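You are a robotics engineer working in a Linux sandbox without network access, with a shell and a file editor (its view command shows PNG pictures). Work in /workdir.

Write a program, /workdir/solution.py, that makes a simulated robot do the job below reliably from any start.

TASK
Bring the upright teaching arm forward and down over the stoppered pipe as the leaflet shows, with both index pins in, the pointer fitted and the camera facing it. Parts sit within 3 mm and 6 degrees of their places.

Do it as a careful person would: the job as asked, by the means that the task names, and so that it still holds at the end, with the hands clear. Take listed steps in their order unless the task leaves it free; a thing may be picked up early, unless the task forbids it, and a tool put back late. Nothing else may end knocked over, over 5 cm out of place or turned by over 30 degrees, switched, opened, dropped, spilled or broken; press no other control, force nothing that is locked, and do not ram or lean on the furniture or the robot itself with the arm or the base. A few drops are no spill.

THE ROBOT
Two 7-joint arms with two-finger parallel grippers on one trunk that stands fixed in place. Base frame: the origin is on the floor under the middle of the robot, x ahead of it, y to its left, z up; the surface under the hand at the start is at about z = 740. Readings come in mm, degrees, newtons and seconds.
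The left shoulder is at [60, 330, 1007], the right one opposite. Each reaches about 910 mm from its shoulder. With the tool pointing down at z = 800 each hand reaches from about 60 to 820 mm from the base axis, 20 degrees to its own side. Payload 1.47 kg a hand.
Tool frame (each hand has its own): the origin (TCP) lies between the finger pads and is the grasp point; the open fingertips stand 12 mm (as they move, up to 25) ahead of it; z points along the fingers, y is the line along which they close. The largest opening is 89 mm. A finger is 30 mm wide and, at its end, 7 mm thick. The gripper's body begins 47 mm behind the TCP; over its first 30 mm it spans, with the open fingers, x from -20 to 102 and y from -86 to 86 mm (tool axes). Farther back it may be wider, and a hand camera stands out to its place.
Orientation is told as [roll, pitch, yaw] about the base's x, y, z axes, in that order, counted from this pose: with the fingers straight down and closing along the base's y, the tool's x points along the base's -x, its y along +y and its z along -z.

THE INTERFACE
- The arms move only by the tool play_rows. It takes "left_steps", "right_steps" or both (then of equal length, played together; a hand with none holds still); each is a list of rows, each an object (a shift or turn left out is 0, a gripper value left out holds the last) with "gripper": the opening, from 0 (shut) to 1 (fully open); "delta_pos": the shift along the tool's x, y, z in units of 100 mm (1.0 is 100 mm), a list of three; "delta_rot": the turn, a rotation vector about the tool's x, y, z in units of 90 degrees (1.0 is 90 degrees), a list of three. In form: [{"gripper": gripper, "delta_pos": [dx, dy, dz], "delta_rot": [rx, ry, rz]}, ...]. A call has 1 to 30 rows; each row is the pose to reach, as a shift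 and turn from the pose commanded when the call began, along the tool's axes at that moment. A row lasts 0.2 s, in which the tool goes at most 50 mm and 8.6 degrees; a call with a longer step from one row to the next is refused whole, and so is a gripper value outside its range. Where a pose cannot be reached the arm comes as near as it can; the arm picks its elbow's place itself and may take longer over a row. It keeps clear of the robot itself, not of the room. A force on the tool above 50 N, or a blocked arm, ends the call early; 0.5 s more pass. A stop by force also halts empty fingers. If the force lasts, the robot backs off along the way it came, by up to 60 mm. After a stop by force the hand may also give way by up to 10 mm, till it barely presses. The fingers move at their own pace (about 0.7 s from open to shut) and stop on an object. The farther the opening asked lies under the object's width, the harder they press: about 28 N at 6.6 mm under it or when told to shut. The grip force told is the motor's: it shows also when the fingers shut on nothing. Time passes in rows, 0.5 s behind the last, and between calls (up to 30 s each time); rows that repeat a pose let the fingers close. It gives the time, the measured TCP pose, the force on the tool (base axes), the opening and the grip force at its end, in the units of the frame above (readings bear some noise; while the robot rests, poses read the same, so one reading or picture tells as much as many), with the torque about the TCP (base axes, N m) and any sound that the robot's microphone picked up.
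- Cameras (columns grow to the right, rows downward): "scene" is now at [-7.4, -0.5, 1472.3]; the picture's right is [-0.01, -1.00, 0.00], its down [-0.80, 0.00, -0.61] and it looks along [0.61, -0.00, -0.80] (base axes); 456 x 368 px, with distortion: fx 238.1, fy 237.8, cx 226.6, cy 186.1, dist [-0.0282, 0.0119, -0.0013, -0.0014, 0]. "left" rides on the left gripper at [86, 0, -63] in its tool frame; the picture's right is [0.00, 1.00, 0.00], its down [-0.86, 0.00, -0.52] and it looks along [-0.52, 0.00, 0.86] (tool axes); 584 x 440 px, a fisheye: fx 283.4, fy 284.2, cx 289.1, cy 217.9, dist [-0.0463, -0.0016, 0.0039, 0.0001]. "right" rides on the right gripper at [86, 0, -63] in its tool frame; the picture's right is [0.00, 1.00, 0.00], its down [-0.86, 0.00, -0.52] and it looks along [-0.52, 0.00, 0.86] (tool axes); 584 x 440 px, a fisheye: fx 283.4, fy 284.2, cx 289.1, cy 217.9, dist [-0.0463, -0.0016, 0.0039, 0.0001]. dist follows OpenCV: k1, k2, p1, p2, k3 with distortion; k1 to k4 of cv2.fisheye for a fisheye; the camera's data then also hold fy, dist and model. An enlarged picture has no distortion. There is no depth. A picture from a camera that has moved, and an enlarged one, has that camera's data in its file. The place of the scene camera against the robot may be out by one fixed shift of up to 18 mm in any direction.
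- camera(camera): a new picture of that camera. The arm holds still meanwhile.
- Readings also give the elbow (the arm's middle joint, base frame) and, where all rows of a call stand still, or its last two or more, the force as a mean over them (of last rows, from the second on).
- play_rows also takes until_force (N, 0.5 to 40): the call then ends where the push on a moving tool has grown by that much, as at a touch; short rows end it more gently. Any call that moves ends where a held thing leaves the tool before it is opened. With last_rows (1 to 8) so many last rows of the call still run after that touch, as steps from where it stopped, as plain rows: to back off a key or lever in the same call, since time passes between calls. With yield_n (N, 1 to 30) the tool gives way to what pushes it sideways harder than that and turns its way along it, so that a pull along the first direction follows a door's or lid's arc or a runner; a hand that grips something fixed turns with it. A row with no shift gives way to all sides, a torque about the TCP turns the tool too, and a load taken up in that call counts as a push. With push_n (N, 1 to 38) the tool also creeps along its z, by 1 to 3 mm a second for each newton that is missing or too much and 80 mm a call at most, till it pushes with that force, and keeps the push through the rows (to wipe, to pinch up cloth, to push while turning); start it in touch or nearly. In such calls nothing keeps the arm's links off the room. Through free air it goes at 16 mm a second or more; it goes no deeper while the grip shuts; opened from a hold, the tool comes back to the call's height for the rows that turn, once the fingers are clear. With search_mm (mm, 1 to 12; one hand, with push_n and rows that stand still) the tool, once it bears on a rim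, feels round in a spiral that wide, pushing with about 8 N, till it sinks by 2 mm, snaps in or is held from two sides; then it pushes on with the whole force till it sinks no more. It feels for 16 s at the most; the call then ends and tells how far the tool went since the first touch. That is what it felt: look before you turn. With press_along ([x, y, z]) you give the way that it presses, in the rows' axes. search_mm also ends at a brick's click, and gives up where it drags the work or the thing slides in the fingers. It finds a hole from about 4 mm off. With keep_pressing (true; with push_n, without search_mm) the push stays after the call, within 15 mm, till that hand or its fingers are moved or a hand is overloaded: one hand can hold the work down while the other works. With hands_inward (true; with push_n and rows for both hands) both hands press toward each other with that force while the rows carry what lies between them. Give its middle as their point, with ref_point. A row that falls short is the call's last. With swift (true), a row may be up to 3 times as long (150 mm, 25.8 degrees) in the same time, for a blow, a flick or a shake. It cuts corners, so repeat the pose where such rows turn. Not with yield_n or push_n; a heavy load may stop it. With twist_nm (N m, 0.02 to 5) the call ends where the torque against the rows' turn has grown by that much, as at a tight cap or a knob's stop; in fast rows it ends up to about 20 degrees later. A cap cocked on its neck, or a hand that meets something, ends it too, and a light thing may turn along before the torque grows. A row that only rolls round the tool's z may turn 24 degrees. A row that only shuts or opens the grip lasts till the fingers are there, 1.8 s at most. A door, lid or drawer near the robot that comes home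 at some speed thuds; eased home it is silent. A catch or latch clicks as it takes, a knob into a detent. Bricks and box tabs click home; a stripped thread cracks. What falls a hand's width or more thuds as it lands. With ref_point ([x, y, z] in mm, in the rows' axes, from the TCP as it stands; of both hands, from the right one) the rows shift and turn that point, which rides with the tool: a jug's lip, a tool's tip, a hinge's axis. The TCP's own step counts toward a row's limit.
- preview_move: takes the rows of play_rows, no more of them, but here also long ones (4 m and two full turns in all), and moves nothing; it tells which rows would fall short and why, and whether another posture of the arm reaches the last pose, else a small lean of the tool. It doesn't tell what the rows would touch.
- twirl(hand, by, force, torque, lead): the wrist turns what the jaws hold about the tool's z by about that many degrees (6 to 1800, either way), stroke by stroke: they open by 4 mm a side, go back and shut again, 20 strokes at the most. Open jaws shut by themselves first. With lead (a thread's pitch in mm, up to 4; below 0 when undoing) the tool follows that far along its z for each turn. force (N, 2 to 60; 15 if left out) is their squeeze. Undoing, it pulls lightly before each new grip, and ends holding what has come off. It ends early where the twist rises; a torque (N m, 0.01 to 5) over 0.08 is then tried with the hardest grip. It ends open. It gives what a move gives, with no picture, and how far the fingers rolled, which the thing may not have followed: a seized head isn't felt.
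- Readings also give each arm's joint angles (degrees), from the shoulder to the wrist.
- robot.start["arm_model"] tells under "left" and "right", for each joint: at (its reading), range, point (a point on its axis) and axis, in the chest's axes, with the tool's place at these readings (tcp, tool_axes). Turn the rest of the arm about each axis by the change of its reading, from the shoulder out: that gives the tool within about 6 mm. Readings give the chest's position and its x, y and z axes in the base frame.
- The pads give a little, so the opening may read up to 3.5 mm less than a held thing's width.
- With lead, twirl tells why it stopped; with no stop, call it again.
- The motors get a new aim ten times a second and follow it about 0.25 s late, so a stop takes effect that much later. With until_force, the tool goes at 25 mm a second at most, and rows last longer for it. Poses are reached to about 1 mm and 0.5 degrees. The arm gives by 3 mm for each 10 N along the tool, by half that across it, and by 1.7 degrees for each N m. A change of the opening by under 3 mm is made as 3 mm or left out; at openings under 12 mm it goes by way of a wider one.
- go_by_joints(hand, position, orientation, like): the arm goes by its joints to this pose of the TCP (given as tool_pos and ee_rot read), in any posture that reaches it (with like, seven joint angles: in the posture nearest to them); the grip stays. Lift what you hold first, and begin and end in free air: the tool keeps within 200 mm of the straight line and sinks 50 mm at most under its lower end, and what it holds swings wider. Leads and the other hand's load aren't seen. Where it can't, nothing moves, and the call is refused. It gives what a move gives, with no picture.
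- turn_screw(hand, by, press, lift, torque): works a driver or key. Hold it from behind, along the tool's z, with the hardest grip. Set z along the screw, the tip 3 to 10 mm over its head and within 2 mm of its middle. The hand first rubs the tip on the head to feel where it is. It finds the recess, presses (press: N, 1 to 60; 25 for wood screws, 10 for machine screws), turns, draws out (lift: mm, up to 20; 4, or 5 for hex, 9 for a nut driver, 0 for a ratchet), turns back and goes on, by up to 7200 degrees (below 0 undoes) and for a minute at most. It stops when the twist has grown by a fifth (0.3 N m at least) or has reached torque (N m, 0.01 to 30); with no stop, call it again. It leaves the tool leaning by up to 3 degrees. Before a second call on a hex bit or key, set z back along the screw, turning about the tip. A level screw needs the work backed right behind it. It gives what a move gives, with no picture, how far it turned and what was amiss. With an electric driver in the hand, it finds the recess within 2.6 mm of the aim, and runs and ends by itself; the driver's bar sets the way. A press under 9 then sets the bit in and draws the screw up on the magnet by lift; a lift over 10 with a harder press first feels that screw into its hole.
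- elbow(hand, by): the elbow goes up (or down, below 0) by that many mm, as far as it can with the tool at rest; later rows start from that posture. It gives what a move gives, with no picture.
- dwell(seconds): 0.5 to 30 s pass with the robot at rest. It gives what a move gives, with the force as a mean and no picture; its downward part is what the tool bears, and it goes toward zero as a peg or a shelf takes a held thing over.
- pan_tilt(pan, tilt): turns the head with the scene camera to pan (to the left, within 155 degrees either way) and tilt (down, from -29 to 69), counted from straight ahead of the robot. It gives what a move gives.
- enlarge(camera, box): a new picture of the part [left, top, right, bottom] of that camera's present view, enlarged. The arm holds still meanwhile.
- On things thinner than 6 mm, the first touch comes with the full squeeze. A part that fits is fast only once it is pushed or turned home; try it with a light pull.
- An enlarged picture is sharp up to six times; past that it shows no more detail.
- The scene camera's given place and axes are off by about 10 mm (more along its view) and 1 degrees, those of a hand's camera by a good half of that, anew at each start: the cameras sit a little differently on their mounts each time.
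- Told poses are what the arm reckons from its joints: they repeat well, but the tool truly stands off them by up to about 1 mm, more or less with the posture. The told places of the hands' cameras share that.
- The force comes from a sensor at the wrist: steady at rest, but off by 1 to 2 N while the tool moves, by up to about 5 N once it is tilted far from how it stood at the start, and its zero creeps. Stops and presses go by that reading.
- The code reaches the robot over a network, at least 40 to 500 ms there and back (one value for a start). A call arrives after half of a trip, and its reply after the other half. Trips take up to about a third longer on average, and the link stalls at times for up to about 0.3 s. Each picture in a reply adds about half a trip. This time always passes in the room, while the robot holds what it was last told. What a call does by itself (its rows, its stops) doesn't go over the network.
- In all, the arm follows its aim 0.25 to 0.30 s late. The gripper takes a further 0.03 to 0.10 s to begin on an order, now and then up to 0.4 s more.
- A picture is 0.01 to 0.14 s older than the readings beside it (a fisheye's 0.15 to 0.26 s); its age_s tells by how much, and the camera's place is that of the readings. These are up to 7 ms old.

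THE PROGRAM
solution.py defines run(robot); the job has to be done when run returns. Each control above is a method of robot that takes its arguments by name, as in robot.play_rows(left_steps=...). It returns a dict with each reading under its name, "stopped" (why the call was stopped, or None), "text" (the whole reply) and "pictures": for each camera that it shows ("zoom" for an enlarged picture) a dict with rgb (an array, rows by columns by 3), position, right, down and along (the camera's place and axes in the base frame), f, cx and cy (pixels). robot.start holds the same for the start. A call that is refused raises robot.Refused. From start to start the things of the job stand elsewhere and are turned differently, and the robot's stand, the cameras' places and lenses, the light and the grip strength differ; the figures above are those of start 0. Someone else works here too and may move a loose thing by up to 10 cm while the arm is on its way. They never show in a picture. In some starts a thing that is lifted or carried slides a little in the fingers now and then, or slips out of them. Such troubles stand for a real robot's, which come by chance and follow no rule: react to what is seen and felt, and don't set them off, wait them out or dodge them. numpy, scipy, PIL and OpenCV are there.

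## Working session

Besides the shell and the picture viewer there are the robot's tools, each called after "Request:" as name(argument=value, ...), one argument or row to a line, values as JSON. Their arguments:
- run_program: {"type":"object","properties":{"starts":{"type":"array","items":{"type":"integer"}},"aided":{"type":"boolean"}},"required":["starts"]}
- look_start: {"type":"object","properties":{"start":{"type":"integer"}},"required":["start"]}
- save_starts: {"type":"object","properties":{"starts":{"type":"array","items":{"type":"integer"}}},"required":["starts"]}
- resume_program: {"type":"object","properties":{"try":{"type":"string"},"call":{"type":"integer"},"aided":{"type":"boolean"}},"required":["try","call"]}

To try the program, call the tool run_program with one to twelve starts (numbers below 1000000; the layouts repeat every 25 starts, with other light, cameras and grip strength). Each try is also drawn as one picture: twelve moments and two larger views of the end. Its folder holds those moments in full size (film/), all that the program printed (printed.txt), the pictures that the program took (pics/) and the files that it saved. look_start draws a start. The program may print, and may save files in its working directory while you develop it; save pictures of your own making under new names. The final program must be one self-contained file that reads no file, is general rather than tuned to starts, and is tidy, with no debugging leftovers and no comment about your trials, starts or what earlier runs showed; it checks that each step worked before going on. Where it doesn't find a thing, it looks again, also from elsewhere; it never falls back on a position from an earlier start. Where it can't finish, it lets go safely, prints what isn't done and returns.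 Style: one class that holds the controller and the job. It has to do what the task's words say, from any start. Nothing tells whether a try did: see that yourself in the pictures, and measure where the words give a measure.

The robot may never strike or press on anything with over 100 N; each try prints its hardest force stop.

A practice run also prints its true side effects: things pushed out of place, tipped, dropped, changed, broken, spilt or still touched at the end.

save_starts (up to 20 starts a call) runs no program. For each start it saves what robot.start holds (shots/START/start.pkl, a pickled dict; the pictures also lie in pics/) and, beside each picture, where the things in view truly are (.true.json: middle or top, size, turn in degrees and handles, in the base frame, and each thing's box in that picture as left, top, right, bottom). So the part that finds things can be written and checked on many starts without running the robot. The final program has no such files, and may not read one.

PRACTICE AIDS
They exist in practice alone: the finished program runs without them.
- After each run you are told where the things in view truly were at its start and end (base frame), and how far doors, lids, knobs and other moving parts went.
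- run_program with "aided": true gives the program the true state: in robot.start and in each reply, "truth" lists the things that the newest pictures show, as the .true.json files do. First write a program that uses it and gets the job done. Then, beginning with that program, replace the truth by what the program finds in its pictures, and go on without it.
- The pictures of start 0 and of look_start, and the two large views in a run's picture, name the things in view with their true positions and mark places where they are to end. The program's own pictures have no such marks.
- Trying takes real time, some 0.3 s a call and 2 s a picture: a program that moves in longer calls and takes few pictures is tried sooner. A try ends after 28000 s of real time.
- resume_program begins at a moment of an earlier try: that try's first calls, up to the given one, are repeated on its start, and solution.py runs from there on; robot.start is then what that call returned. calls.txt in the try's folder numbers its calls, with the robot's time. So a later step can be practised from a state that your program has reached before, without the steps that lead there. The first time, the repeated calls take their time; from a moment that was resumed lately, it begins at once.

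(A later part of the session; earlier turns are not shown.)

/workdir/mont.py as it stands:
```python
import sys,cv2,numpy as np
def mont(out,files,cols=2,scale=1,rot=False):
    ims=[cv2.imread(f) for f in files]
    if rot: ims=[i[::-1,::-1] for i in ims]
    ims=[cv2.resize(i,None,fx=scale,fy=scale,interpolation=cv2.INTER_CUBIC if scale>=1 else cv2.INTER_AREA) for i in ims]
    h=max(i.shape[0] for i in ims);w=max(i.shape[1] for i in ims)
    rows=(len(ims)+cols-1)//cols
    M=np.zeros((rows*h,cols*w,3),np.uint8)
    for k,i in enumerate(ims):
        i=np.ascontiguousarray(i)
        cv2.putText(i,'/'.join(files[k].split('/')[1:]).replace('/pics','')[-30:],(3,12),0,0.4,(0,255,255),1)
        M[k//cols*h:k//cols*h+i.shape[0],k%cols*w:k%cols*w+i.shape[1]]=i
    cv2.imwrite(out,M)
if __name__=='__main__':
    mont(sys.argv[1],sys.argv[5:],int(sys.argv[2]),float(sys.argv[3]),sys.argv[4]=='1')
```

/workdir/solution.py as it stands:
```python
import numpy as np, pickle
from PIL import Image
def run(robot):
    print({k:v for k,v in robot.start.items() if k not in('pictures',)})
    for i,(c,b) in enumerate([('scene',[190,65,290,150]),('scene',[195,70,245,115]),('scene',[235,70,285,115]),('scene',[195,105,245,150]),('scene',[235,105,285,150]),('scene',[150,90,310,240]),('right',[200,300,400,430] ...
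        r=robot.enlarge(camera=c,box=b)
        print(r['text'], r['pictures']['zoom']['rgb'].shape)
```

View /workdir/m.png

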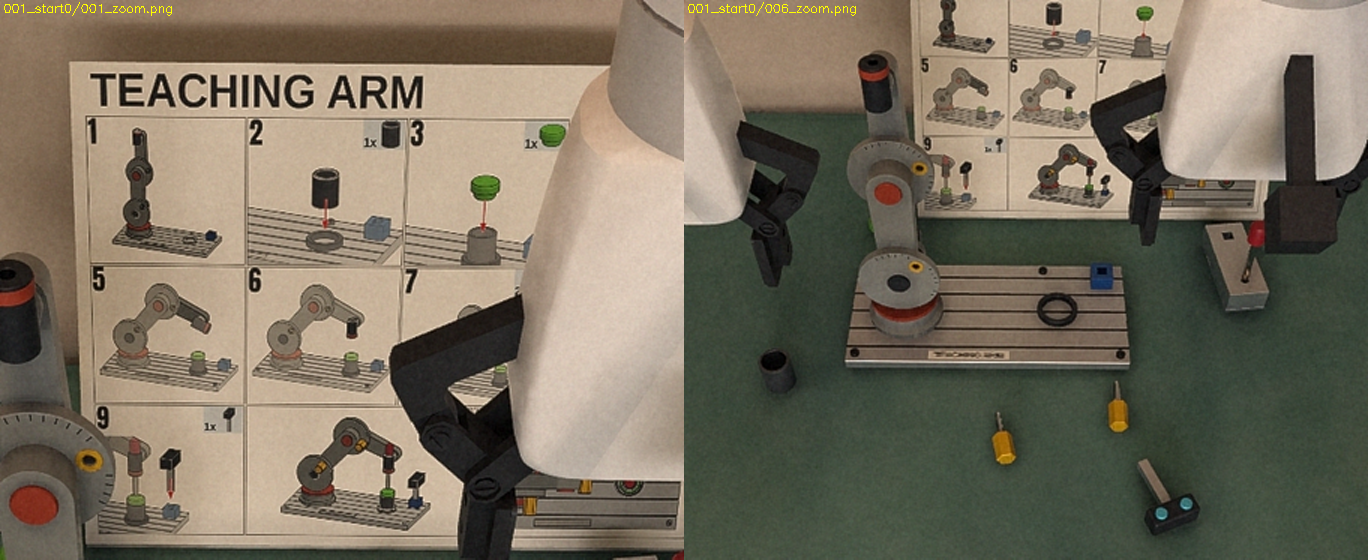

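View /workdir/m2.png

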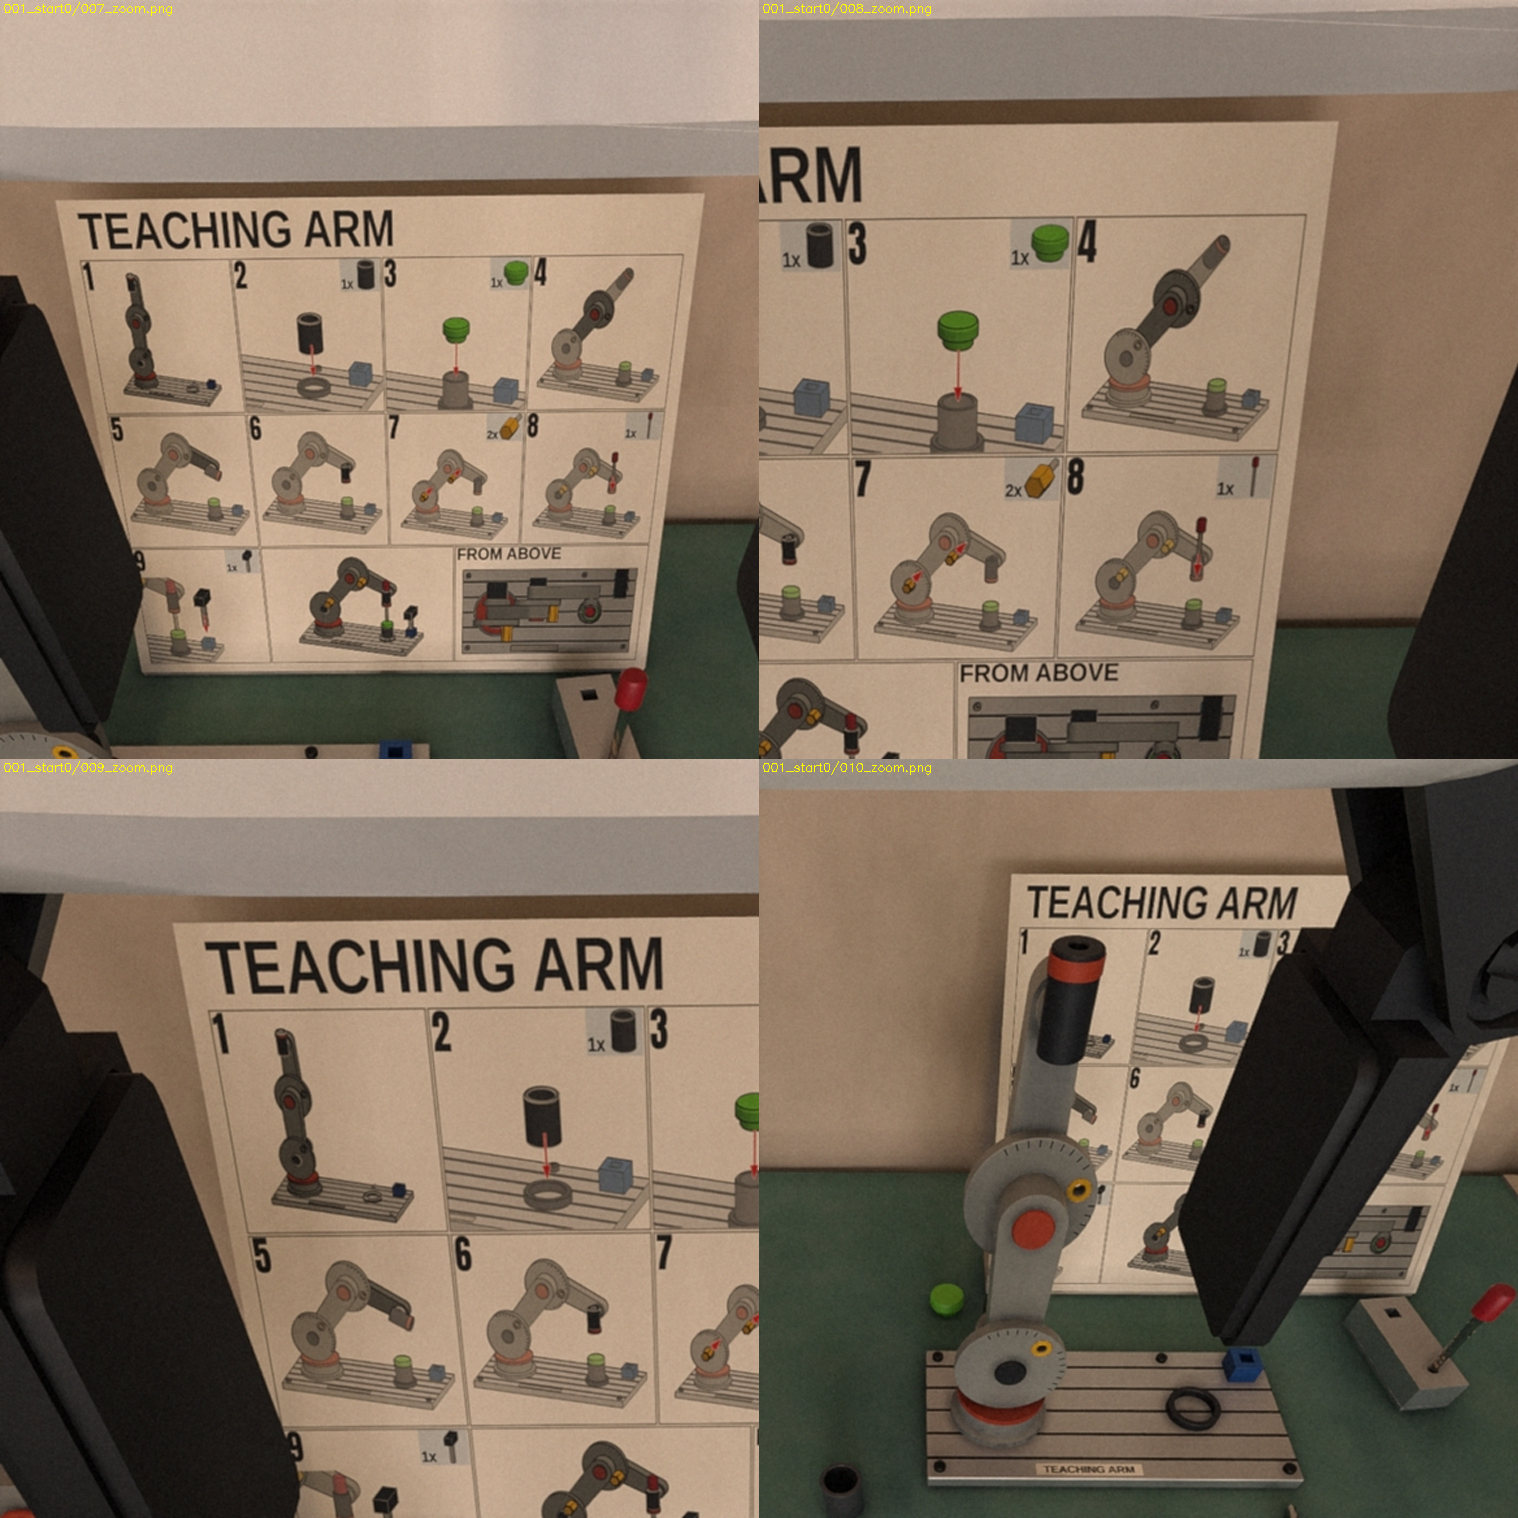

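```bash
cd /workdir; python3 mont.py m.png 3 1.1 0 $(for i in 0 1 2 3 4 5 6 7 8 9 10 11; do echo shots/$i/pics/000_scene.png; done); cat > tr.py <<'E'
import json,sys,pickle
def truth(s):
    T={}
    for c in('scene','left','right'):
        for t in json.load(open(f'shots/{s}/pics/000_{c}.true.json'))['things']:
            T[(t['name'],tuple(t['centre']))]=t
    return [T[k] for k in sorted(T)]
if __name__=='__main__':
  for s in sys.argv[1:]:
    st=pickle.load(open(f'shots/{s}/start.pkl','rb'))
    print('---',s,st['left_tool_pos'],st['right_tool_pos'],st['chest position'],st['head pan, tilt'])
    for t in truth(s):
        if 'pivot' in t: print('  ',t['name'],t['centre'],t['pivot'],t['axis'],t['now'],t['shut_open'])
        else: print('  ',t['name'],t['centre'],t['size'],t['yaw'],t['tilt'],t['foot_top_z'])
E
python3 tr.py 1 2 3 4 5 6 7 8 9 10 11
```

```text
--- 1 [388.2, 252.7, 1084.7] [447.9, -116.2, 1036.6] [0.0, -0.3, 1007.1] [7.6, 48.8]
   index pin [462.0, -7.0, 748.0] [19.0, 16.0, 56.0] -89.0 90 [740.0, 756.0]
   index pin [474.0, 78.0, 748.0] [19.0, 16.0, 56.0] -52.0 90 [740.0, 756.0]
   mast camera [605.0, -164.0, 752.0] [24.0, 48.0, 70.0] 142.0 90 [740.0, 764.0]
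   pipe stopper [663.0, 287.0, 748.0] [32.0, 32.0, 17.0] 131.0 0 [740.0, 757.0]
   practice pipe [462.0, 191.0, 758.0] [32.0, 30.0, 36.0] 160.0 0 [740.0, 776.0]
   teach pointer [439.0, -132.0, 797.0] [18.0, 18.0, 105.0] -125.0 1 [744.0, 849.0]
   teaching forearm [657.0, 160.0, 973.0] [623.0, 160.0, 932.0] [1.0, 0.0, 0.0] -0.0 [-10.0, 95.0]
   teaching upper arm [628.0, 160.0, 896.0] [623.0, 160.0, 822.0] [1.0, 0.0, 0.0] -0.0 [-10.0, 55.0]
   teaching wrist [627.0, 160.0, 1039.0] [623.0, 160.0, 1032.0] [1.0, 0.0, 0.0] -0.0 [-10.0, 95.0]
   tool holder [466.0, -151.0, 754.0] [44.0, 110.0, 28.0] -125.0 0 [740.0, 768.0]
--- 2 [415.8, 202.3, 1045.3] [367.3, -137.0, 1136.1] [0.0, 0.0, 1006.7] [-5.4, 50.6]
   index pin [469.0, -14.0, 748.0] [19.0, 16.0, 56.0] -63.0 90 [740.0, 756.0]
   index pin [485.0, -78.0, 748.0] [19.0, 16.0, 56.0] -65.0 90 [740.0, 756.0]
   mast camera [466.0, -147.0, 752.0] [24.0, 48.0, 70.0] -15.0 90 [740.0, 764.0]
   pipe stopper [619.0, 191.0, 748.0] [32.0, 32.0, 17.0] -141.0 0 [740.0, 757.0]
   practice pipe [654.0, 252.0, 758.0] [32.0, 30.0, 36.0] -10.0 0 [740.0, 776.0]
   teach pointer [607.0, -318.0, 797.0] [18.0, 18.0, 105.0] -70.0 1 [744.0, 849.0]
   teaching forearm [657.0, 60.0, 973.0] [623.0, 60.0, 932.0] [1.0, 0.0, 0.0] -0.0 [-10.0, 95.0]
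   teaching upper arm [628.0, 60.0, 896.0] [623.0, 60.0, 822.0] [1.0, 0.0, 0.0] -0.0 [-10.0, 55.0]
   teaching wrist [627.0, 60.0, 1039.0] [623.0, 60.0, 1032.0] [1.0, 0.0, 0.0] -0.0 [-10.0, 95.0]
--- 3 [434.4, 158.9, 1065.8] [355.1, -165.2, 1119.1] [0.1, 0.0, 1007.0] [-3.7, 53.5]
   index pin [459.0, 42.0, 748.0] [19.0, 16.0, 56.0] -119.0 90 [740.0, 756.0]
   index pin [475.0, -83.0, 748.0] [19.0, 16.0, 56.0] -70.0 90 [740.0, 756.0]
   mast camera [409.0, -150.0, 775.0] [24.0, 48.0, 70.0] -79.0 0 [740.0, 810.0]
   pipe stopper [594.0, 295.0, 748.0] [32.0, 32.0, 17.0] 26.0 0 [740.0, 757.0]
   practice pipe [370.0, 104.0, 758.0] [32.0, 30.0, 36.0] 161.0 0 [740.0, 776.0]
   teach pointer [514.0, -317.0, 797.0] [18.0, 18.0, 105.0] -65.0 1 [744.0, 849.0]
   teaching forearm [657.0, 60.0, 973.0] [623.0, 60.0, 932.0] [1.0, 0.0, 0.0] -0.0 [-10.0, 95.0]
   teaching upper arm [628.0, 60.0, 896.0] [623.0, 60.0, 822.0] [1.0, 0.0, 0.0] -0.0 [-10.0, 55.0]
   teaching wrist [627.0, 60.0, 1039.0] [623.0, 60.0, 1032.0] [1.0, 0.0, 0.0] -0.0 [-10.0, 95.0]
   tool holder [545.0, -303.0, 754.0] [44.0, 110.0, 28.0] -65.0 0 [740.0, 768.0]
--- 4 [401.6, 229.6, 1070.2] [380.7, -92.7, 1095.5] [0.0, -0.1, 1007.1] [0.7, 49.4]
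   index pin [470.0, 94.0, 748.0] [19.0, 16.0, 56.0] -104.0 90 [740.0, 756.0]
   index pin [498.0, 149.0, 748.0] [19.0, 16.0, 56.0] -75.0 90 [740.0, 756.0]
   mast camera [678.0, -209.0, 752.0] [24.0, 48.0, 70.0] -3.0 90 [740.0, 764.0]
   pipe stopper [521.0, 260.0, 748.0] [32.0, 32.0, 17.0] -2.0 0 [740.0, 757.0]
   practice pipe [743.0, 240.0, 758.0] [32.0, 30.0, 36.0] 9.0 0 [740.0, 776.0]
   teach pointer [530.0, -140.0, 797.0] [18.0, 18.0, 105.0] -115.0 1 [744.0, 849.0]
   teaching forearm [657.0, 160.0, 973.0] [623.0, 160.0, 932.0] [1.0, 0.0, 0.0] -0.0 [-10.0, 95.0]
   teaching upper arm [628.0, 160.0, 896.0] [623.0, 160.0, 822.0] [1.0, 0.0, 0.0] -0.0 [-10.0, 55.0]
   teaching wrist [627.0, 160.0, 1039.0] [623.0, 160.0, 1032.0] [1.0, 0.0, 0.0] -0.0 [-10.0, 95.0]
   tool holder [560.0, -154.0, 754.0] [44.0, 110.0, 28.0] -115.0 0 [740.0, 768.0]
--- 5 [421.4, 191.1, 1038.1] [410.4, -215.3, 1060.6] [-0.1, 0.1, 1007.0] [-3.6, 47.0]
   index pin [445.0, 13.0, 748.0] [19.0, 16.0, 56.0] -92.0 90 [740.0, 756.0]
   index pin [455.0, -54.0, 748.0] [19.0, 16.0, 56.0] -91.0 90 [740.0, 756.0]
   mast camera [485.0, -162.0, 775.0] [24.0, 48.0, 70.0] -76.0 0 [740.0, 810.0]
   pipe stopper [508.0, 74.0, 748.0] [32.0, 32.0, 17.0] 24.0 0 [740.0, 757.0]
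   practice pipe [535.0, 158.0, 758.0] [32.0, 30.0, 36.0] 53.0 0 [740.0, 776.0]
   teach pointer [663.0, -220.0, 797.0] [18.0, 18.0, 105.0] -83.0 1 [744.0, 849.0]
   teaching forearm [657.0, 60.0, 973.0] [623.0, 60.0, 932.0] [1.0, 0.0, 0.0] -0.0 [-10.0, 95.0]
   teaching upper arm [628.0, 60.0, 896.0] [623.0, 60.0, 822.0] [1.0, 0.0, 0.0] -0.0 [-10.0, 55.0]
   teaching wrist [627.0, 60.0, 1039.0] [623.0, 60.0, 1032.0] [1.0, 0.0, 0.0] -0.0 [-10.0, 95.0]
   tool holder [697.0, -217.0, 754.0] [44.0, 110.0, 28.0] -83.0 0 [740.0, 768.0]
--- 6 [363.4, 145.3, 1124.4] [381.6, -86.6, 1106.4] [0.0, -0.1, 1006.9] [0.4, 52.9]
   index pin [476.0, 112.0, 748.0] [19.0, 16.0, 56.0] -110.0 90 [740.0, 756.0]
   index pin [493.0, 2.0, 748.0] [19.0, 16.0, 56.0] -92.0 90 [740.0, 756.0]
   mast camera [466.0, -83.0, 752.0] [24.0, 48.0, 70.0] 21.0 90 [740.0, 764.0]
   pipe stopper [589.0, 367.0, 748.0] [32.0, 32.0, 17.0] 177.0 0 [740.0, 757.0]
   practice pipe [403.0, 47.0, 758.0] [32.0, 30.0, 36.0] 17.0 0 [740.0, 776.0]
   teach pointer [498.0, -205.0, 797.0] [18.0, 18.0, 105.0] -67.0 1 [744.0, 849.0]
   teaching forearm [657.0, 160.0, 973.0] [623.0, 160.0, 932.0] [1.0, 0.0, 0.0] -0.0 [-10.0, 95.0]
   teaching upper arm [628.0, 160.0, 896.0] [623.0, 160.0, 822.0] [1.0, 0.0, 0.0] -0.0 [-10.0, 55.0]
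   teaching wrist [627.0, 160.0, 1039.0] [623.0, 160.0, 1032.0] [1.0, 0.0, 0.0] -0.0 [-10.0, 95.0]
   tool holder [530.0, -192.0, 754.0] [44.0, 110.0, 28.0] -67.0 0 [740.0, 768.0]
--- 7 [373.1, 119.2, 1123.6] [409.5, -215.1, 1079.2] [0.1, -0.1, 1007.0] [-3.4, 51.0]
   index pin [483.0, -80.0, 748.0] [19.0, 16.0, 56.0] -83.0 90 [740.0, 756.0]
   index pin [528.0, 136.0, 748.0] [19.0, 16.0, 56.0] -59.0 90 [740.0, 756.0]
   mast camera [465.0, -205.0, 752.0] [24.0, 48.0, 70.0] -68.0 90 [740.0, 764.0]
   pipe stopper [475.0, -27.0, 748.0] [32.0, 32.0, 17.0] 42.0 0 [740.0, 757.0]
   practice pipe [440.0, 121.0, 758.0] [32.0, 30.0, 36.0] 102.0 0 [740.0, 776.0]
   teach pointer [543.0, -249.0, 797.0] [18.0, 18.0, 105.0] -94.0 1 [744.0, 849.0]
   teaching forearm [657.0, 60.0, 973.0] [623.0, 60.0, 932.0] [1.0, 0.0, 0.0] -0.0 [-10.0, 95.0]
   teaching upper arm [628.0, 60.0, 896.0] [623.0, 60.0, 822.0] [1.0, 0.0, 0.0] -0.0 [-10.0, 55.0]
   teaching wrist [627.0, 60.0, 1039.0] [623.0, 60.0, 1032.0] [1.0, 0.0, 0.0] -0.0 [-10.0, 95.0]
   tool holder [576.0, -252.0, 754.0] [44.0, 110.0, 28.0] -94.0 0 [740.0, 768.0]
--- 8 [401.0, 231.1, 1090.3] [382.4, -88.0, 1112.7] [0.0, -0.1, 1007.1] [6.4, 51.0]
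   index pin [501.0, -4.0, 748.0] [19.0, 16.0, 56.0] -86.0 90 [740.0, 756.0]
   index pin [502.0, 132.0, 748.0] [19.0, 16.0, 56.0] -73.0 90 [740.0, 756.0]
   mast camera [508.0, -184.0, 752.0] [24.0, 48.0, 70.0] -98.0 90 [740.0, 764.0]
   pipe stopper [544.0, 260.0, 748.0] [32.0, 32.0, 17.0] -153.0 0 [740.0, 757.0]
   practice pipe [433.0, 217.0, 758.0] [32.0, 30.0, 36.0] -171.0 0 [740.0, 776.0]
   teach pointer [605.0, -119.0, 797.0] [18.0, 18.0, 105.0] -90.0 1 [744.0, 849.0]
   teaching forearm [657.0, 160.0, 973.0] [623.0, 160.0, 932.0] [1.0, 0.0, 0.0] -0.0 [-10.0, 95.0]
   teaching upper arm [628.0, 160.0, 896.0] [623.0, 160.0, 822.0] [1.0, 0.0, 0.0] -0.0 [-10.0, 55.0]
   teaching wrist [627.0, 160.0, 1039.0] [623.0, 160.0, 1032.0] [1.0, 0.0, 0.0] -0.0 [-10.0, 95.0]
   tool holder [639.0, -119.0, 754.0] [44.0, 110.0, 28.0] -90.0 0 [740.0, 768.0]
--- 9 [366.4, 141.0, 1106.8] [341.2, -615.2, 1110.9] [0.0, -0.0, 1007.1] [-13.9, 54.2]
   blue hose plug [552.0, -609.0, 747.0] [15.0, 17.0, 39.0] 90.0 90 [740.0, 755.0]
   green hose plug [510.0, -585.0, 747.0] [15.0, 17.0, 39.0] 90.0 90 [740.0, 755.0]
   index pin [443.0, -35.0, 748.0] [19.0, 16.0, 56.0] -111.0 90 [740.0, 756.0]
   index pin [460.0, 37.0, 748.0] [19.0, 16.0, 56.0] -62.0 90 [740.0, 756.0]
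   mast camera [678.0, -274.0, 752.0] [24.0, 48.0, 70.0] 43.0 90 [740.0, 764.0]
   pipe stopper [674.0, 174.0, 748.0] [32.0, 32.0, 17.0] 9.0 0 [740.0, 757.0]
   practice pipe [617.0, 221.0, 758.0] [32.0, 30.0, 36.0] -75.0 0 [740.0, 776.0]
   red hose plug [594.0, -585.0, 747.0] [15.0, 17.0, 39.0] 90.0 90 [740.0, 755.0]
   teach pointer [524.0, -294.0, 797.0] [18.0, 18.0, 105.0] -68.0 1 [744.0, 849.0]
   teaching forearm [657.0, 60.0, 973.0] [623.0, 60.0, 932.0] [1.0, 0.0, 0.0] -0.0 [-10.0, 95.0]
   teaching upper arm [628.0, 60.0, 896.0] [623.0, 60.0, 822.0] [1.0, 0.0, 0.0] -0.0 [-10.0, 55.0]
   teaching wrist [627.0, 60.0, 1039.0] [623.0, 60.0, 1032.0] [1.0, 0.0, 0.0] -0.0 [-10.0, 95.0]
   yellow hose plug [468.0, -609.0, 747.0] [15.0, 17.0, 39.0] 90.0 90 [740.0, 755.0]
--- 10 [425.9, 180.3, 1068.7] [365.8, -140.3, 1120.4] [-0.0, -0.1, 1007.0] [0.9, 51.5]
   index pin [460.0, 67.0, 748.0] [19.0, 16.0, 56.0] -73.0 90 [740.0, 756.0]
   index pin [489.0, -104.0, 748.0] [19.0, 16.0, 56.0] -93.0 90 [740.0, 756.0]
   mast camera [504.0, -195.0, 752.0] [24.0, 48.0, 70.0] 145.0 90 [740.0, 764.0]
   pipe stopper [541.0, 358.0, 748.0] [32.0, 32.0, 17.0] 65.0 0 [740.0, 757.0]
   practice pipe [426.0, -6.0, 758.0] [32.0, 30.0, 36.0] 68.0 0 [740.0, 776.0]
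   teach pointer [541.0, -238.0, 797.0] [18.0, 18.0, 105.0] -64.0 1 [744.0, 849.0]
   teaching forearm [657.0, 110.0, 973.0] [623.0, 110.0, 932.0] [1.0, 0.0, 0.0] -0.0 [-10.0, 95.0]
   teaching upper arm [628.0, 110.0, 896.0] [623.0, 110.0, 822.0] [1.0, 0.0, 0.0] -0.0 [-10.0, 55.0]
   teaching wrist [627.0, 110.0, 1039.0] [623.0, 110.0, 1032.0] [1.0, 0.0, 0.0] -0.0 [-10.0, 95.0]
   tool holder [572.0, -224.0, 754.0] [44.0, 110.0, 28.0] -64.0 0 [740.0, 768.0]
--- 11 [396.1, 239.3, 1086.2] [386.6, -59.5, 1098.1] [0.1, 0.1, 1007.1] [0.7, 50.8]
   index pin [475.0, 96.0, 748.0] [19.0, 16.0, 56.0] -97.0 90 [740.0, 756.0]
   index pin [565.0, 244.0, 748.0] [19.0, 16.0, 56.0] -76.0 90 [740.0, 756.0]
   mast camera [403.0, -139.0, 775.0] [24.0, 48.0, 70.0] -131.0 0 [740.0, 810.0]
   pipe stopper [687.0, 410.0, 748.0] [32.0, 32.0, 17.0] 34.0 0 [740.0, 757.0]
   practice pipe [425.0, 275.0, 758.0] [32.0, 30.0, 36.0] -34.0 0 [740.0, 776.0]
   teach pointer [561.0, -174.0, 797.0] [18.0, 18.0, 105.0] -128.0 1 [744.0, 849.0]
   teaching forearm [657.0, 160.0, 973.0] [623.0, 160.0, 932.0] [1.0, 0.0, 0.0] -0.0 [-10.0, 95.0]
   teaching upper arm [628.0, 160.0, 896.0] [623.0, 160.0, 822.0] [1.0, 0.0, 0.0] -0.0 [-10.0, 55.0]
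   teaching wrist [627.0, 160.0, 1039.0] [623.0, 160.0, 1032.0] [1.0, 0.0, 0.0] -0.0 [-10.0, 95.0]
   tool holder [587.0, -195.0, 754.0] [44.0, 110.0, 28.0] -128.0 0 [740.0, 768.0]
```

View /workdir/m.png

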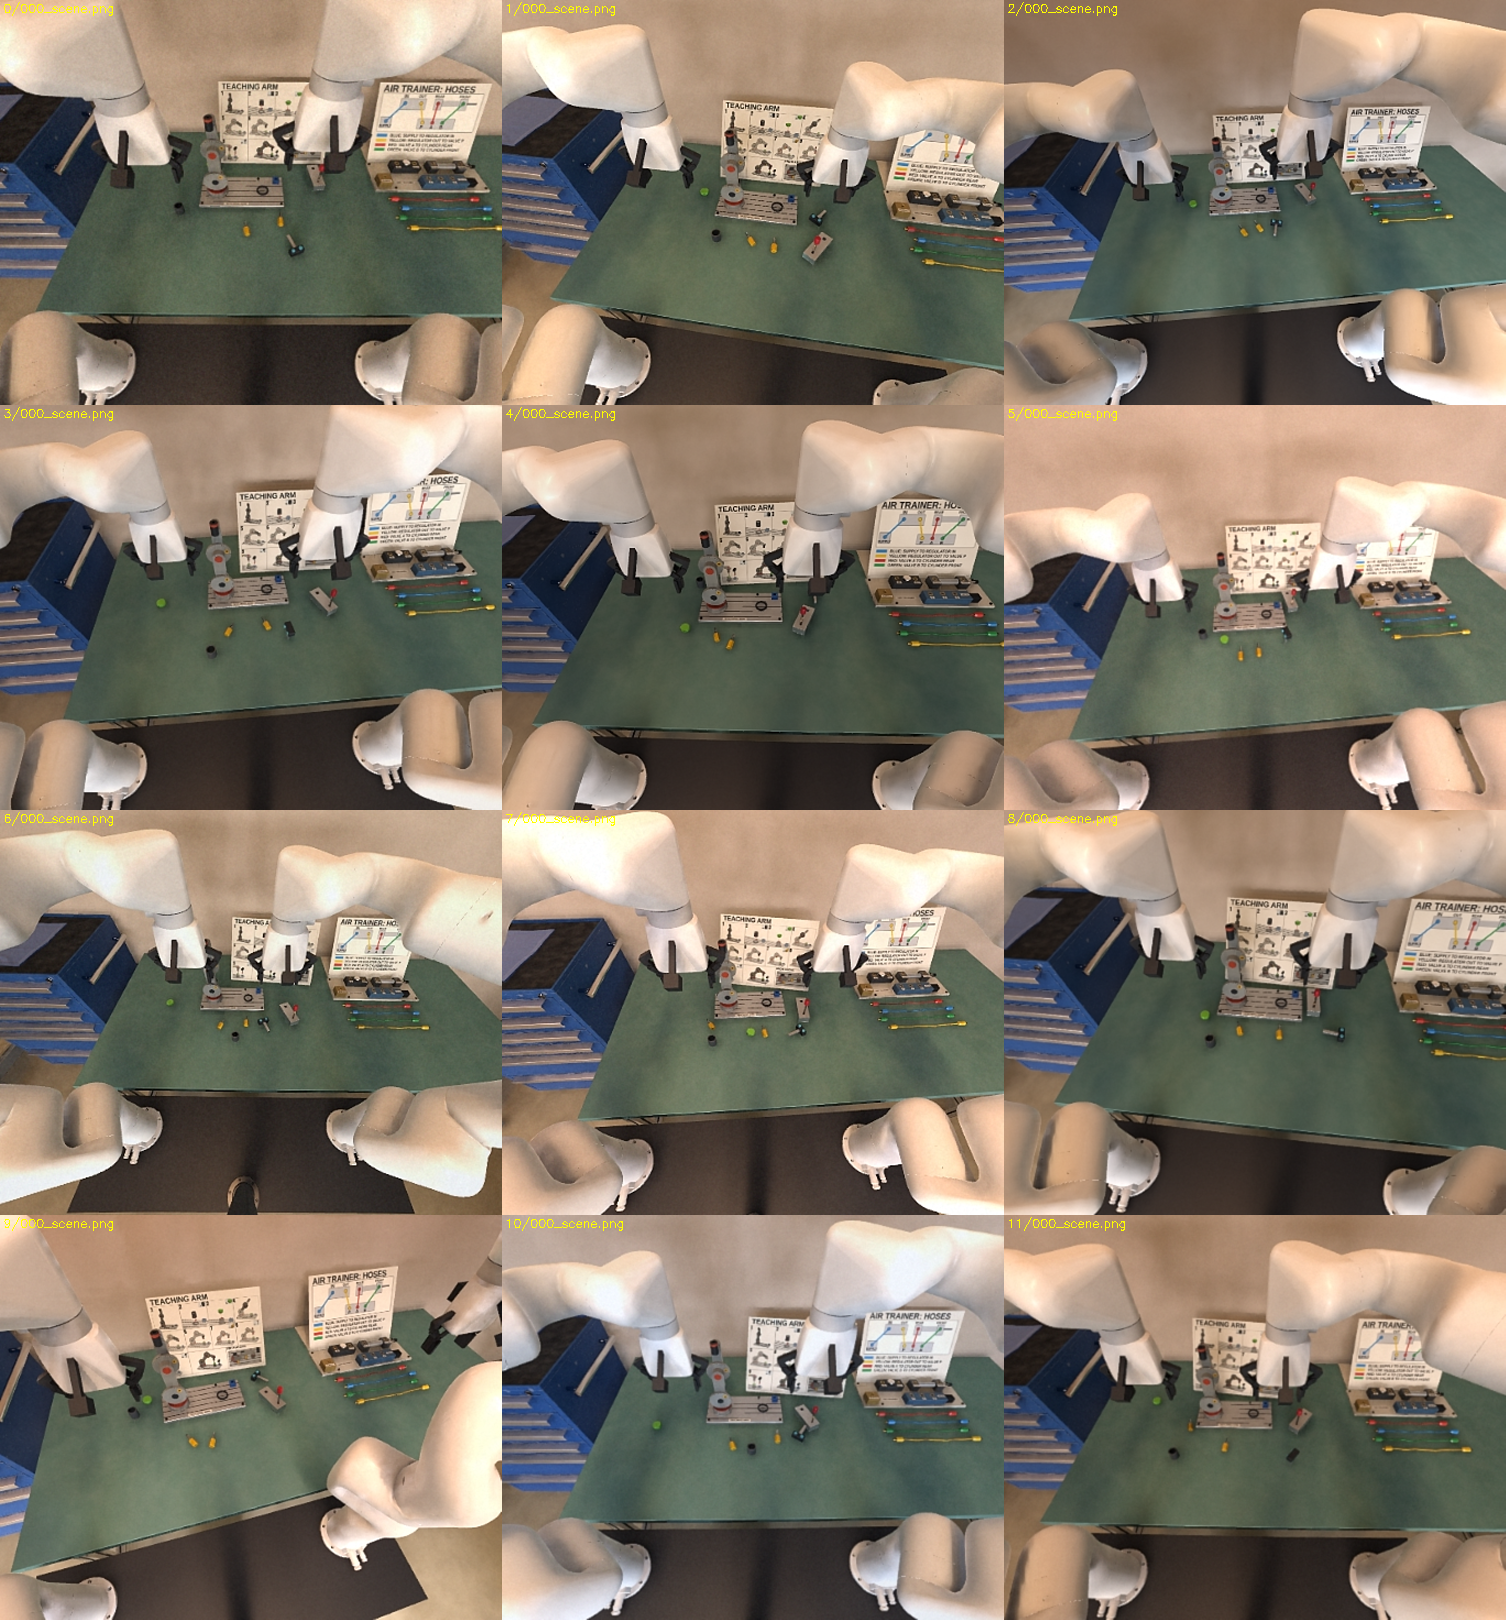

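```bash
cd /workdir; mkdir -p dev; cat > dev/base.py <<'E'
import numpy as np, cv2, pickle
from scipy.spatial.transform import Rotation as Rot
R0=np.diag([-1.,1.,-1.])
def rpy(r,p,y): return Rot.from_euler('xyz',[r,p,y],degrees=True).as_matrix()@R0
def to_rpy(R): return Rot.from_matrix(R@R0).as_euler('xyz',degrees=True)
def frame(z,y):
    z=np.array(z,float);z/=np.linalg.norm(z);y=np.array(y,float);y-=z*(y@z);y/=np.linalg.norm(y)
    return np.column_stack([np.cross(y,z),y,z])
CAMP=np.array([86.,0,-63]); CAMA=np.array([-0.5178,0,0.8555])
class B:
    def __init__(s,robot):
        s.r=robot; s.st=dict(robot.start); s.log=[]; s.n=0
    def up(s,r):
        s.st.update({k:v for k,v in r.items() if k!='pictures'}); return r
    def pose(s,h): return np.array(s.st[h+'_tool_pos'],float),rpy(*s.st[h+'_ee_rot'])
    def rows(s,h,p,R,g=None,v=45,w=8,hold=0):
        p0,Ra=s.pose(h)
        if p is None:p=p0
        if R is None:R=Ra
        d=Ra.T@(np.array(p)-p0); rv=Rot.from_matrix(Ra.T@R).as_rotvec(degrees=True)
        n=int(max(1,np.ceil(np.linalg.norm(d)/v),np.ceil(np.linalg.norm(rv)/w)))
        rows=[dict(delta_pos=list(d*k/n/100),delta_rot=list(rv*k/n/90)) for k in range(1,n+1)]
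        rows+=[dict(rows[-1]) for _ in range(hold)]
        if g is not None:
            for r in rows:r['gripper']=g
        return rows
    def move(s,h,p=None,R=None,g=None,v=45,w=8,hold=0,q=False,**kw):
        while True:
            rows=s.rows(h,p,R,g,v,w,hold)
            r=s.up(s.r.play_rows(**{h+'_steps':rows[:30]},**kw))
            if len(rows)<=30 or r['stopped']:break
        if not q: s.say(h,r,p,R)
        return r
    def say(s,h,r,p=None,R=None):
        pp,RR=s.pose(h)
        e='' if p is None else ' err %s'%np.round(pp-p,1)
        if R is not None: e+=' rerr %.1f'%np.degrees(Rot.from_matrix(RR.T@R).magnitude())
        extra=[l for l in r['text'].split('\n') if not l.startswith(('t:','left_','right_','chest','head'))]
        print('t%.0f'%s.st['t'],h,s.st[h+'_tool_pos'],s.st[h+'_ee_rot'],e,'F',s.st[h+'_force'],'T',s.st[h+'_ft_torque'],'op',s.st[h+'_opening'],s.st[h+'_grip_force'],'J',np.round(s.st[h+'_joint angles']).astype(int).tolist(),r['stopped'] or '',' '.join(extra))
    def grip(s,h,g):
        r=s.up(s.r.play_rows(**{h+'_steps':[dict(gripper=g)]})); s.say(h,r); return r
    def goj(s,h,p,R,**kw):
        r=s.up(s.r.go_by_joints(hand=h,position=[float(x) for x in p],orientation=[float(x) for x in to_rpy(R)],**kw)); s.say(h,r,p,R); return r
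    def snap(s,h,box=None,tag=''):
        r=s.r.camera(camera=h) if box is None else s.r.enlarge(camera=h,box=[int(x) for x in box])
        pic=list(r['pictures'].values())[0]
        if h!='scene':
            pic=dict(pic,tool=s.pose(h))
        s.log.append(dict(pic,hand=h,tag=tag,truth=r.get('truth')))
        return pic
    def save(s): pickle.dump(s.log,open('log.pkl','wb'))
    def truth(s,name):
        return [t for t in s.st['truth'] if t['name']==name]
E
cat > dev/e1.py <<'E'
def run(robot):
    b=B(robot)
    r=b.move('right',[560,-150,1000],rpy(0,-20,0)); print(r.keys(), r['pictures'].keys())
    r=b.move('right',[640,-110,940],rpy(0,-35,0))
    b.snap('right')
    for box in([170,100,300,200],[280,100,410,200],[170,190,300,290],[280,190,410,290],[170,270,300,370],[280,270,410,370]):
        b.snap('right',box)
    b.move('right',[500,-250,1000],rpy(0,0,0))
    b.move('left',[520,110,1000],rpy(0,-35,0))
    b.snap('left')
    b.move('left',[530,110,880],rpy(0,-35,0))
    b.snap('left')
    b.save()
E
cat dev/base.py dev/e1.py > solution.py
```

```text
(no output)
```

Request:
run_program(
  starts=[0],
  aided=true,
)

```text
start 0: the program ran to its end; ended at 10 s after 14 calls; force stops 0; side effects: none; picture: runs/003_start0/film.png
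truly, at the start (base frame, mm): index pin middle [465.0, 4.0, 748.0], turned -79.0 degrees; index pin middle [504.0, -114.0, 748.0], turned -91.0 degrees; practice pipe middle [535.0, 235.0, 758.0], turned 150.0 degrees; pipe stopper middle [761.0, 150.0, 748.0], turned -145.0 degrees; mast camera middle [401.0, -145.0, 752.0], turned -157.0 degrees; teach pointer middle [659.0, -262.0, 797.0], turned -83.0 degrees; teaching wrist middle [627.0, 110.0, 1039.0], turned to -0.0 degrees (shut -10.0, open 95.0); teaching forearm middle [657.0, 110.0, 973.0], turned to -0.0 degrees (shut -10.0, open 95.0); teaching upper arm middle [628.0, 110.0, 896.0], turned to -0.0 degrees (shut -10.0, open 55.0)
truly, at the end (base frame, mm): index pin middle [465.0, 4.0, 748.0], turned -79.0 degrees; index pin middle [504.0, -114.0, 748.0], turned -91.0 degrees; practice pipe middle [535.0, 235.0, 758.0], turned 150.0 degrees; pipe stopper middle [761.0, 150.0, 748.0], turned -145.0 degrees; mast camera middle [401.0, -145.0, 752.0], turned -157.0 degrees; teach pointer middle [659.0, -262.0, 797.0], turned -83.0 degrees; teaching upper arm middle [628.0, 110.0, 896.0], turned to -0.0 degrees (shut -10.0, open 55.0); teaching forearm middle [657.0, 110.0, 973.0], turned to -0.0 degrees (shut -10.0, open 95.0); teaching wrist middle [627.0, 110.0, 1039.0], turned to -0.0 degrees (shut -10.0, open 95.0); tool holder middle [692.0, -258.0, 754.0], turned -83.0 degrees; green hose plug middle [510.0, -535.0, 747.0], turned 90.0 degrees; red hose plug middle [594.0, -535.0, 747.0], turned 90.0 degrees; arm leaflet middle [877.0, -100.0, 873.0], turned -90.0 degrees; yellow hose plug middle [468.0, -559.0, 747.0], turned 90.0 degrees; blue hose plug middle [552.0, -559.0, 747.0], turned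 90.0 degrees
truly, parts that move: teaching wrist turns from -10 (shut) to 95 (open) degrees: -0 at the start, -0 to -0 on the way, -0 at the end; teaching forearm turns from -10 (shut) to 95 (open) degrees: -0 at the start, -0 to -0 on the way, -0 at the end; teaching upper arm turns from -10 (shut) to 55 (open) degrees: -0 at the start, -0 to -0 on the way, -0 at the end
t2 right [560.7, -150.6, 1000.2] [-0.3, -19.9, 0.1]  err [ 0.7 -0.6  0.2] rerr 0.3 F [0.3, 0.4, -0.1] T [-0.06, 0.03, -0.03] op 88.9 0.0 J [52, -2, -29, 120, -12, 44, -150]  right joints allow a turn about the tool's z of: [320.0, -20.0]
dict_keys(['stopped', 'text', 't', 'left_tool_pos', 'left_ee_rot', 'left_force', 'left_ft_torque', 'left_opening', 'left_grip_force', 'left_joint angles', 'left_elbow', 'right_tool_pos', 'right_ee_rot', 'right_force', 'right_ft_torque', 'right_opening', 'right_grip_force', 'right_joint angles', 'right_elbow', "right joints allow a turn about the tool's z of", 'chest position', 'chest axes', 'head pan, tilt', 'truth', 'pictures']) dict_keys([])
t4 right [640.1, -109.9, 941.0] [0.4, -35.1, -0.1]  err [0.1 0.1 1. ] rerr 0.4 F [0.2, -0.5, -0.3] T [0.05, 0.02, 0.02] op 88.9 0.1 J [51, 15, -30, 118, -20, 17, -139]  right joints allow a turn about the tool's z of: [360.0, -40.0]
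t7 right [499.1, -247.8, 999.0] [0.0, 0.0, 0.0]  err [-0.9  2.2 -1. ] rerr 0.0 F [0.4, 0.1, -0.2] T [-0.01, 0.06, 0.0] op 88.9 0.1 J [40, -6, -28, 118, -3, 68, -167]  right joints allow a turn about the tool's z of: [340.0, -10.0]
t8 left [520.0, 110.1, 999.8] [0.1, -35.0, 0.0]  err [ 0.   0.1 -0.2] rerr 0.1 F [0.1, 0.0, -0.2] T [0.01, 0.01, 0.01] op 88.9 0.0 J [56, -12, -25, 134, -43, 32, -119]  left joints allow a turn about the tool's z of: [60.0, -300.0]
t10 left [530.5, 110.4, 881.0] [0.0, -35.1, 0.2]  err [0.5 0.4 1. ] rerr 0.2 F [0.6, 0.4, -1.0] T [-0.04, -0.01, -0.02] op 88.9 0.1 J [50, 5, -27, 137, -61, 13, -98]  left joints allow a turn about the tool's z of: [70.0, -360.0]
```

```bash
cd /workdir; P=runs/003_start0/pics; ls $P runs/003_start0; python3 mont.py m.png 3 0.9 1 $(ls $P/*zoom.png); python3 mont.py m2.png 2 1.3 1 $(ls $P/*right.png $P/*left.png| grep -v 000_)
```

```text
runs/003_start0:
calls.txt
film
film.png
log.pkl
pics
printed.txt
solution.py

runs/003_start0/pics:
000_left.json
000_left.png
000_right.json
000_right.png
000_scene.json
000_scene.png
003_right.json
003_right.png
004_zoom.json
004_zoom.png
005_zoom.json
005_zoom.png
006_zoom.json
006_zoom.png
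007_zoom.json
007_zoom.png
008_zoom.json
008_zoom.png
009_zoom.json
009_zoom.png
013_left.json
013_left.png
015_left.json
015_left.png
```

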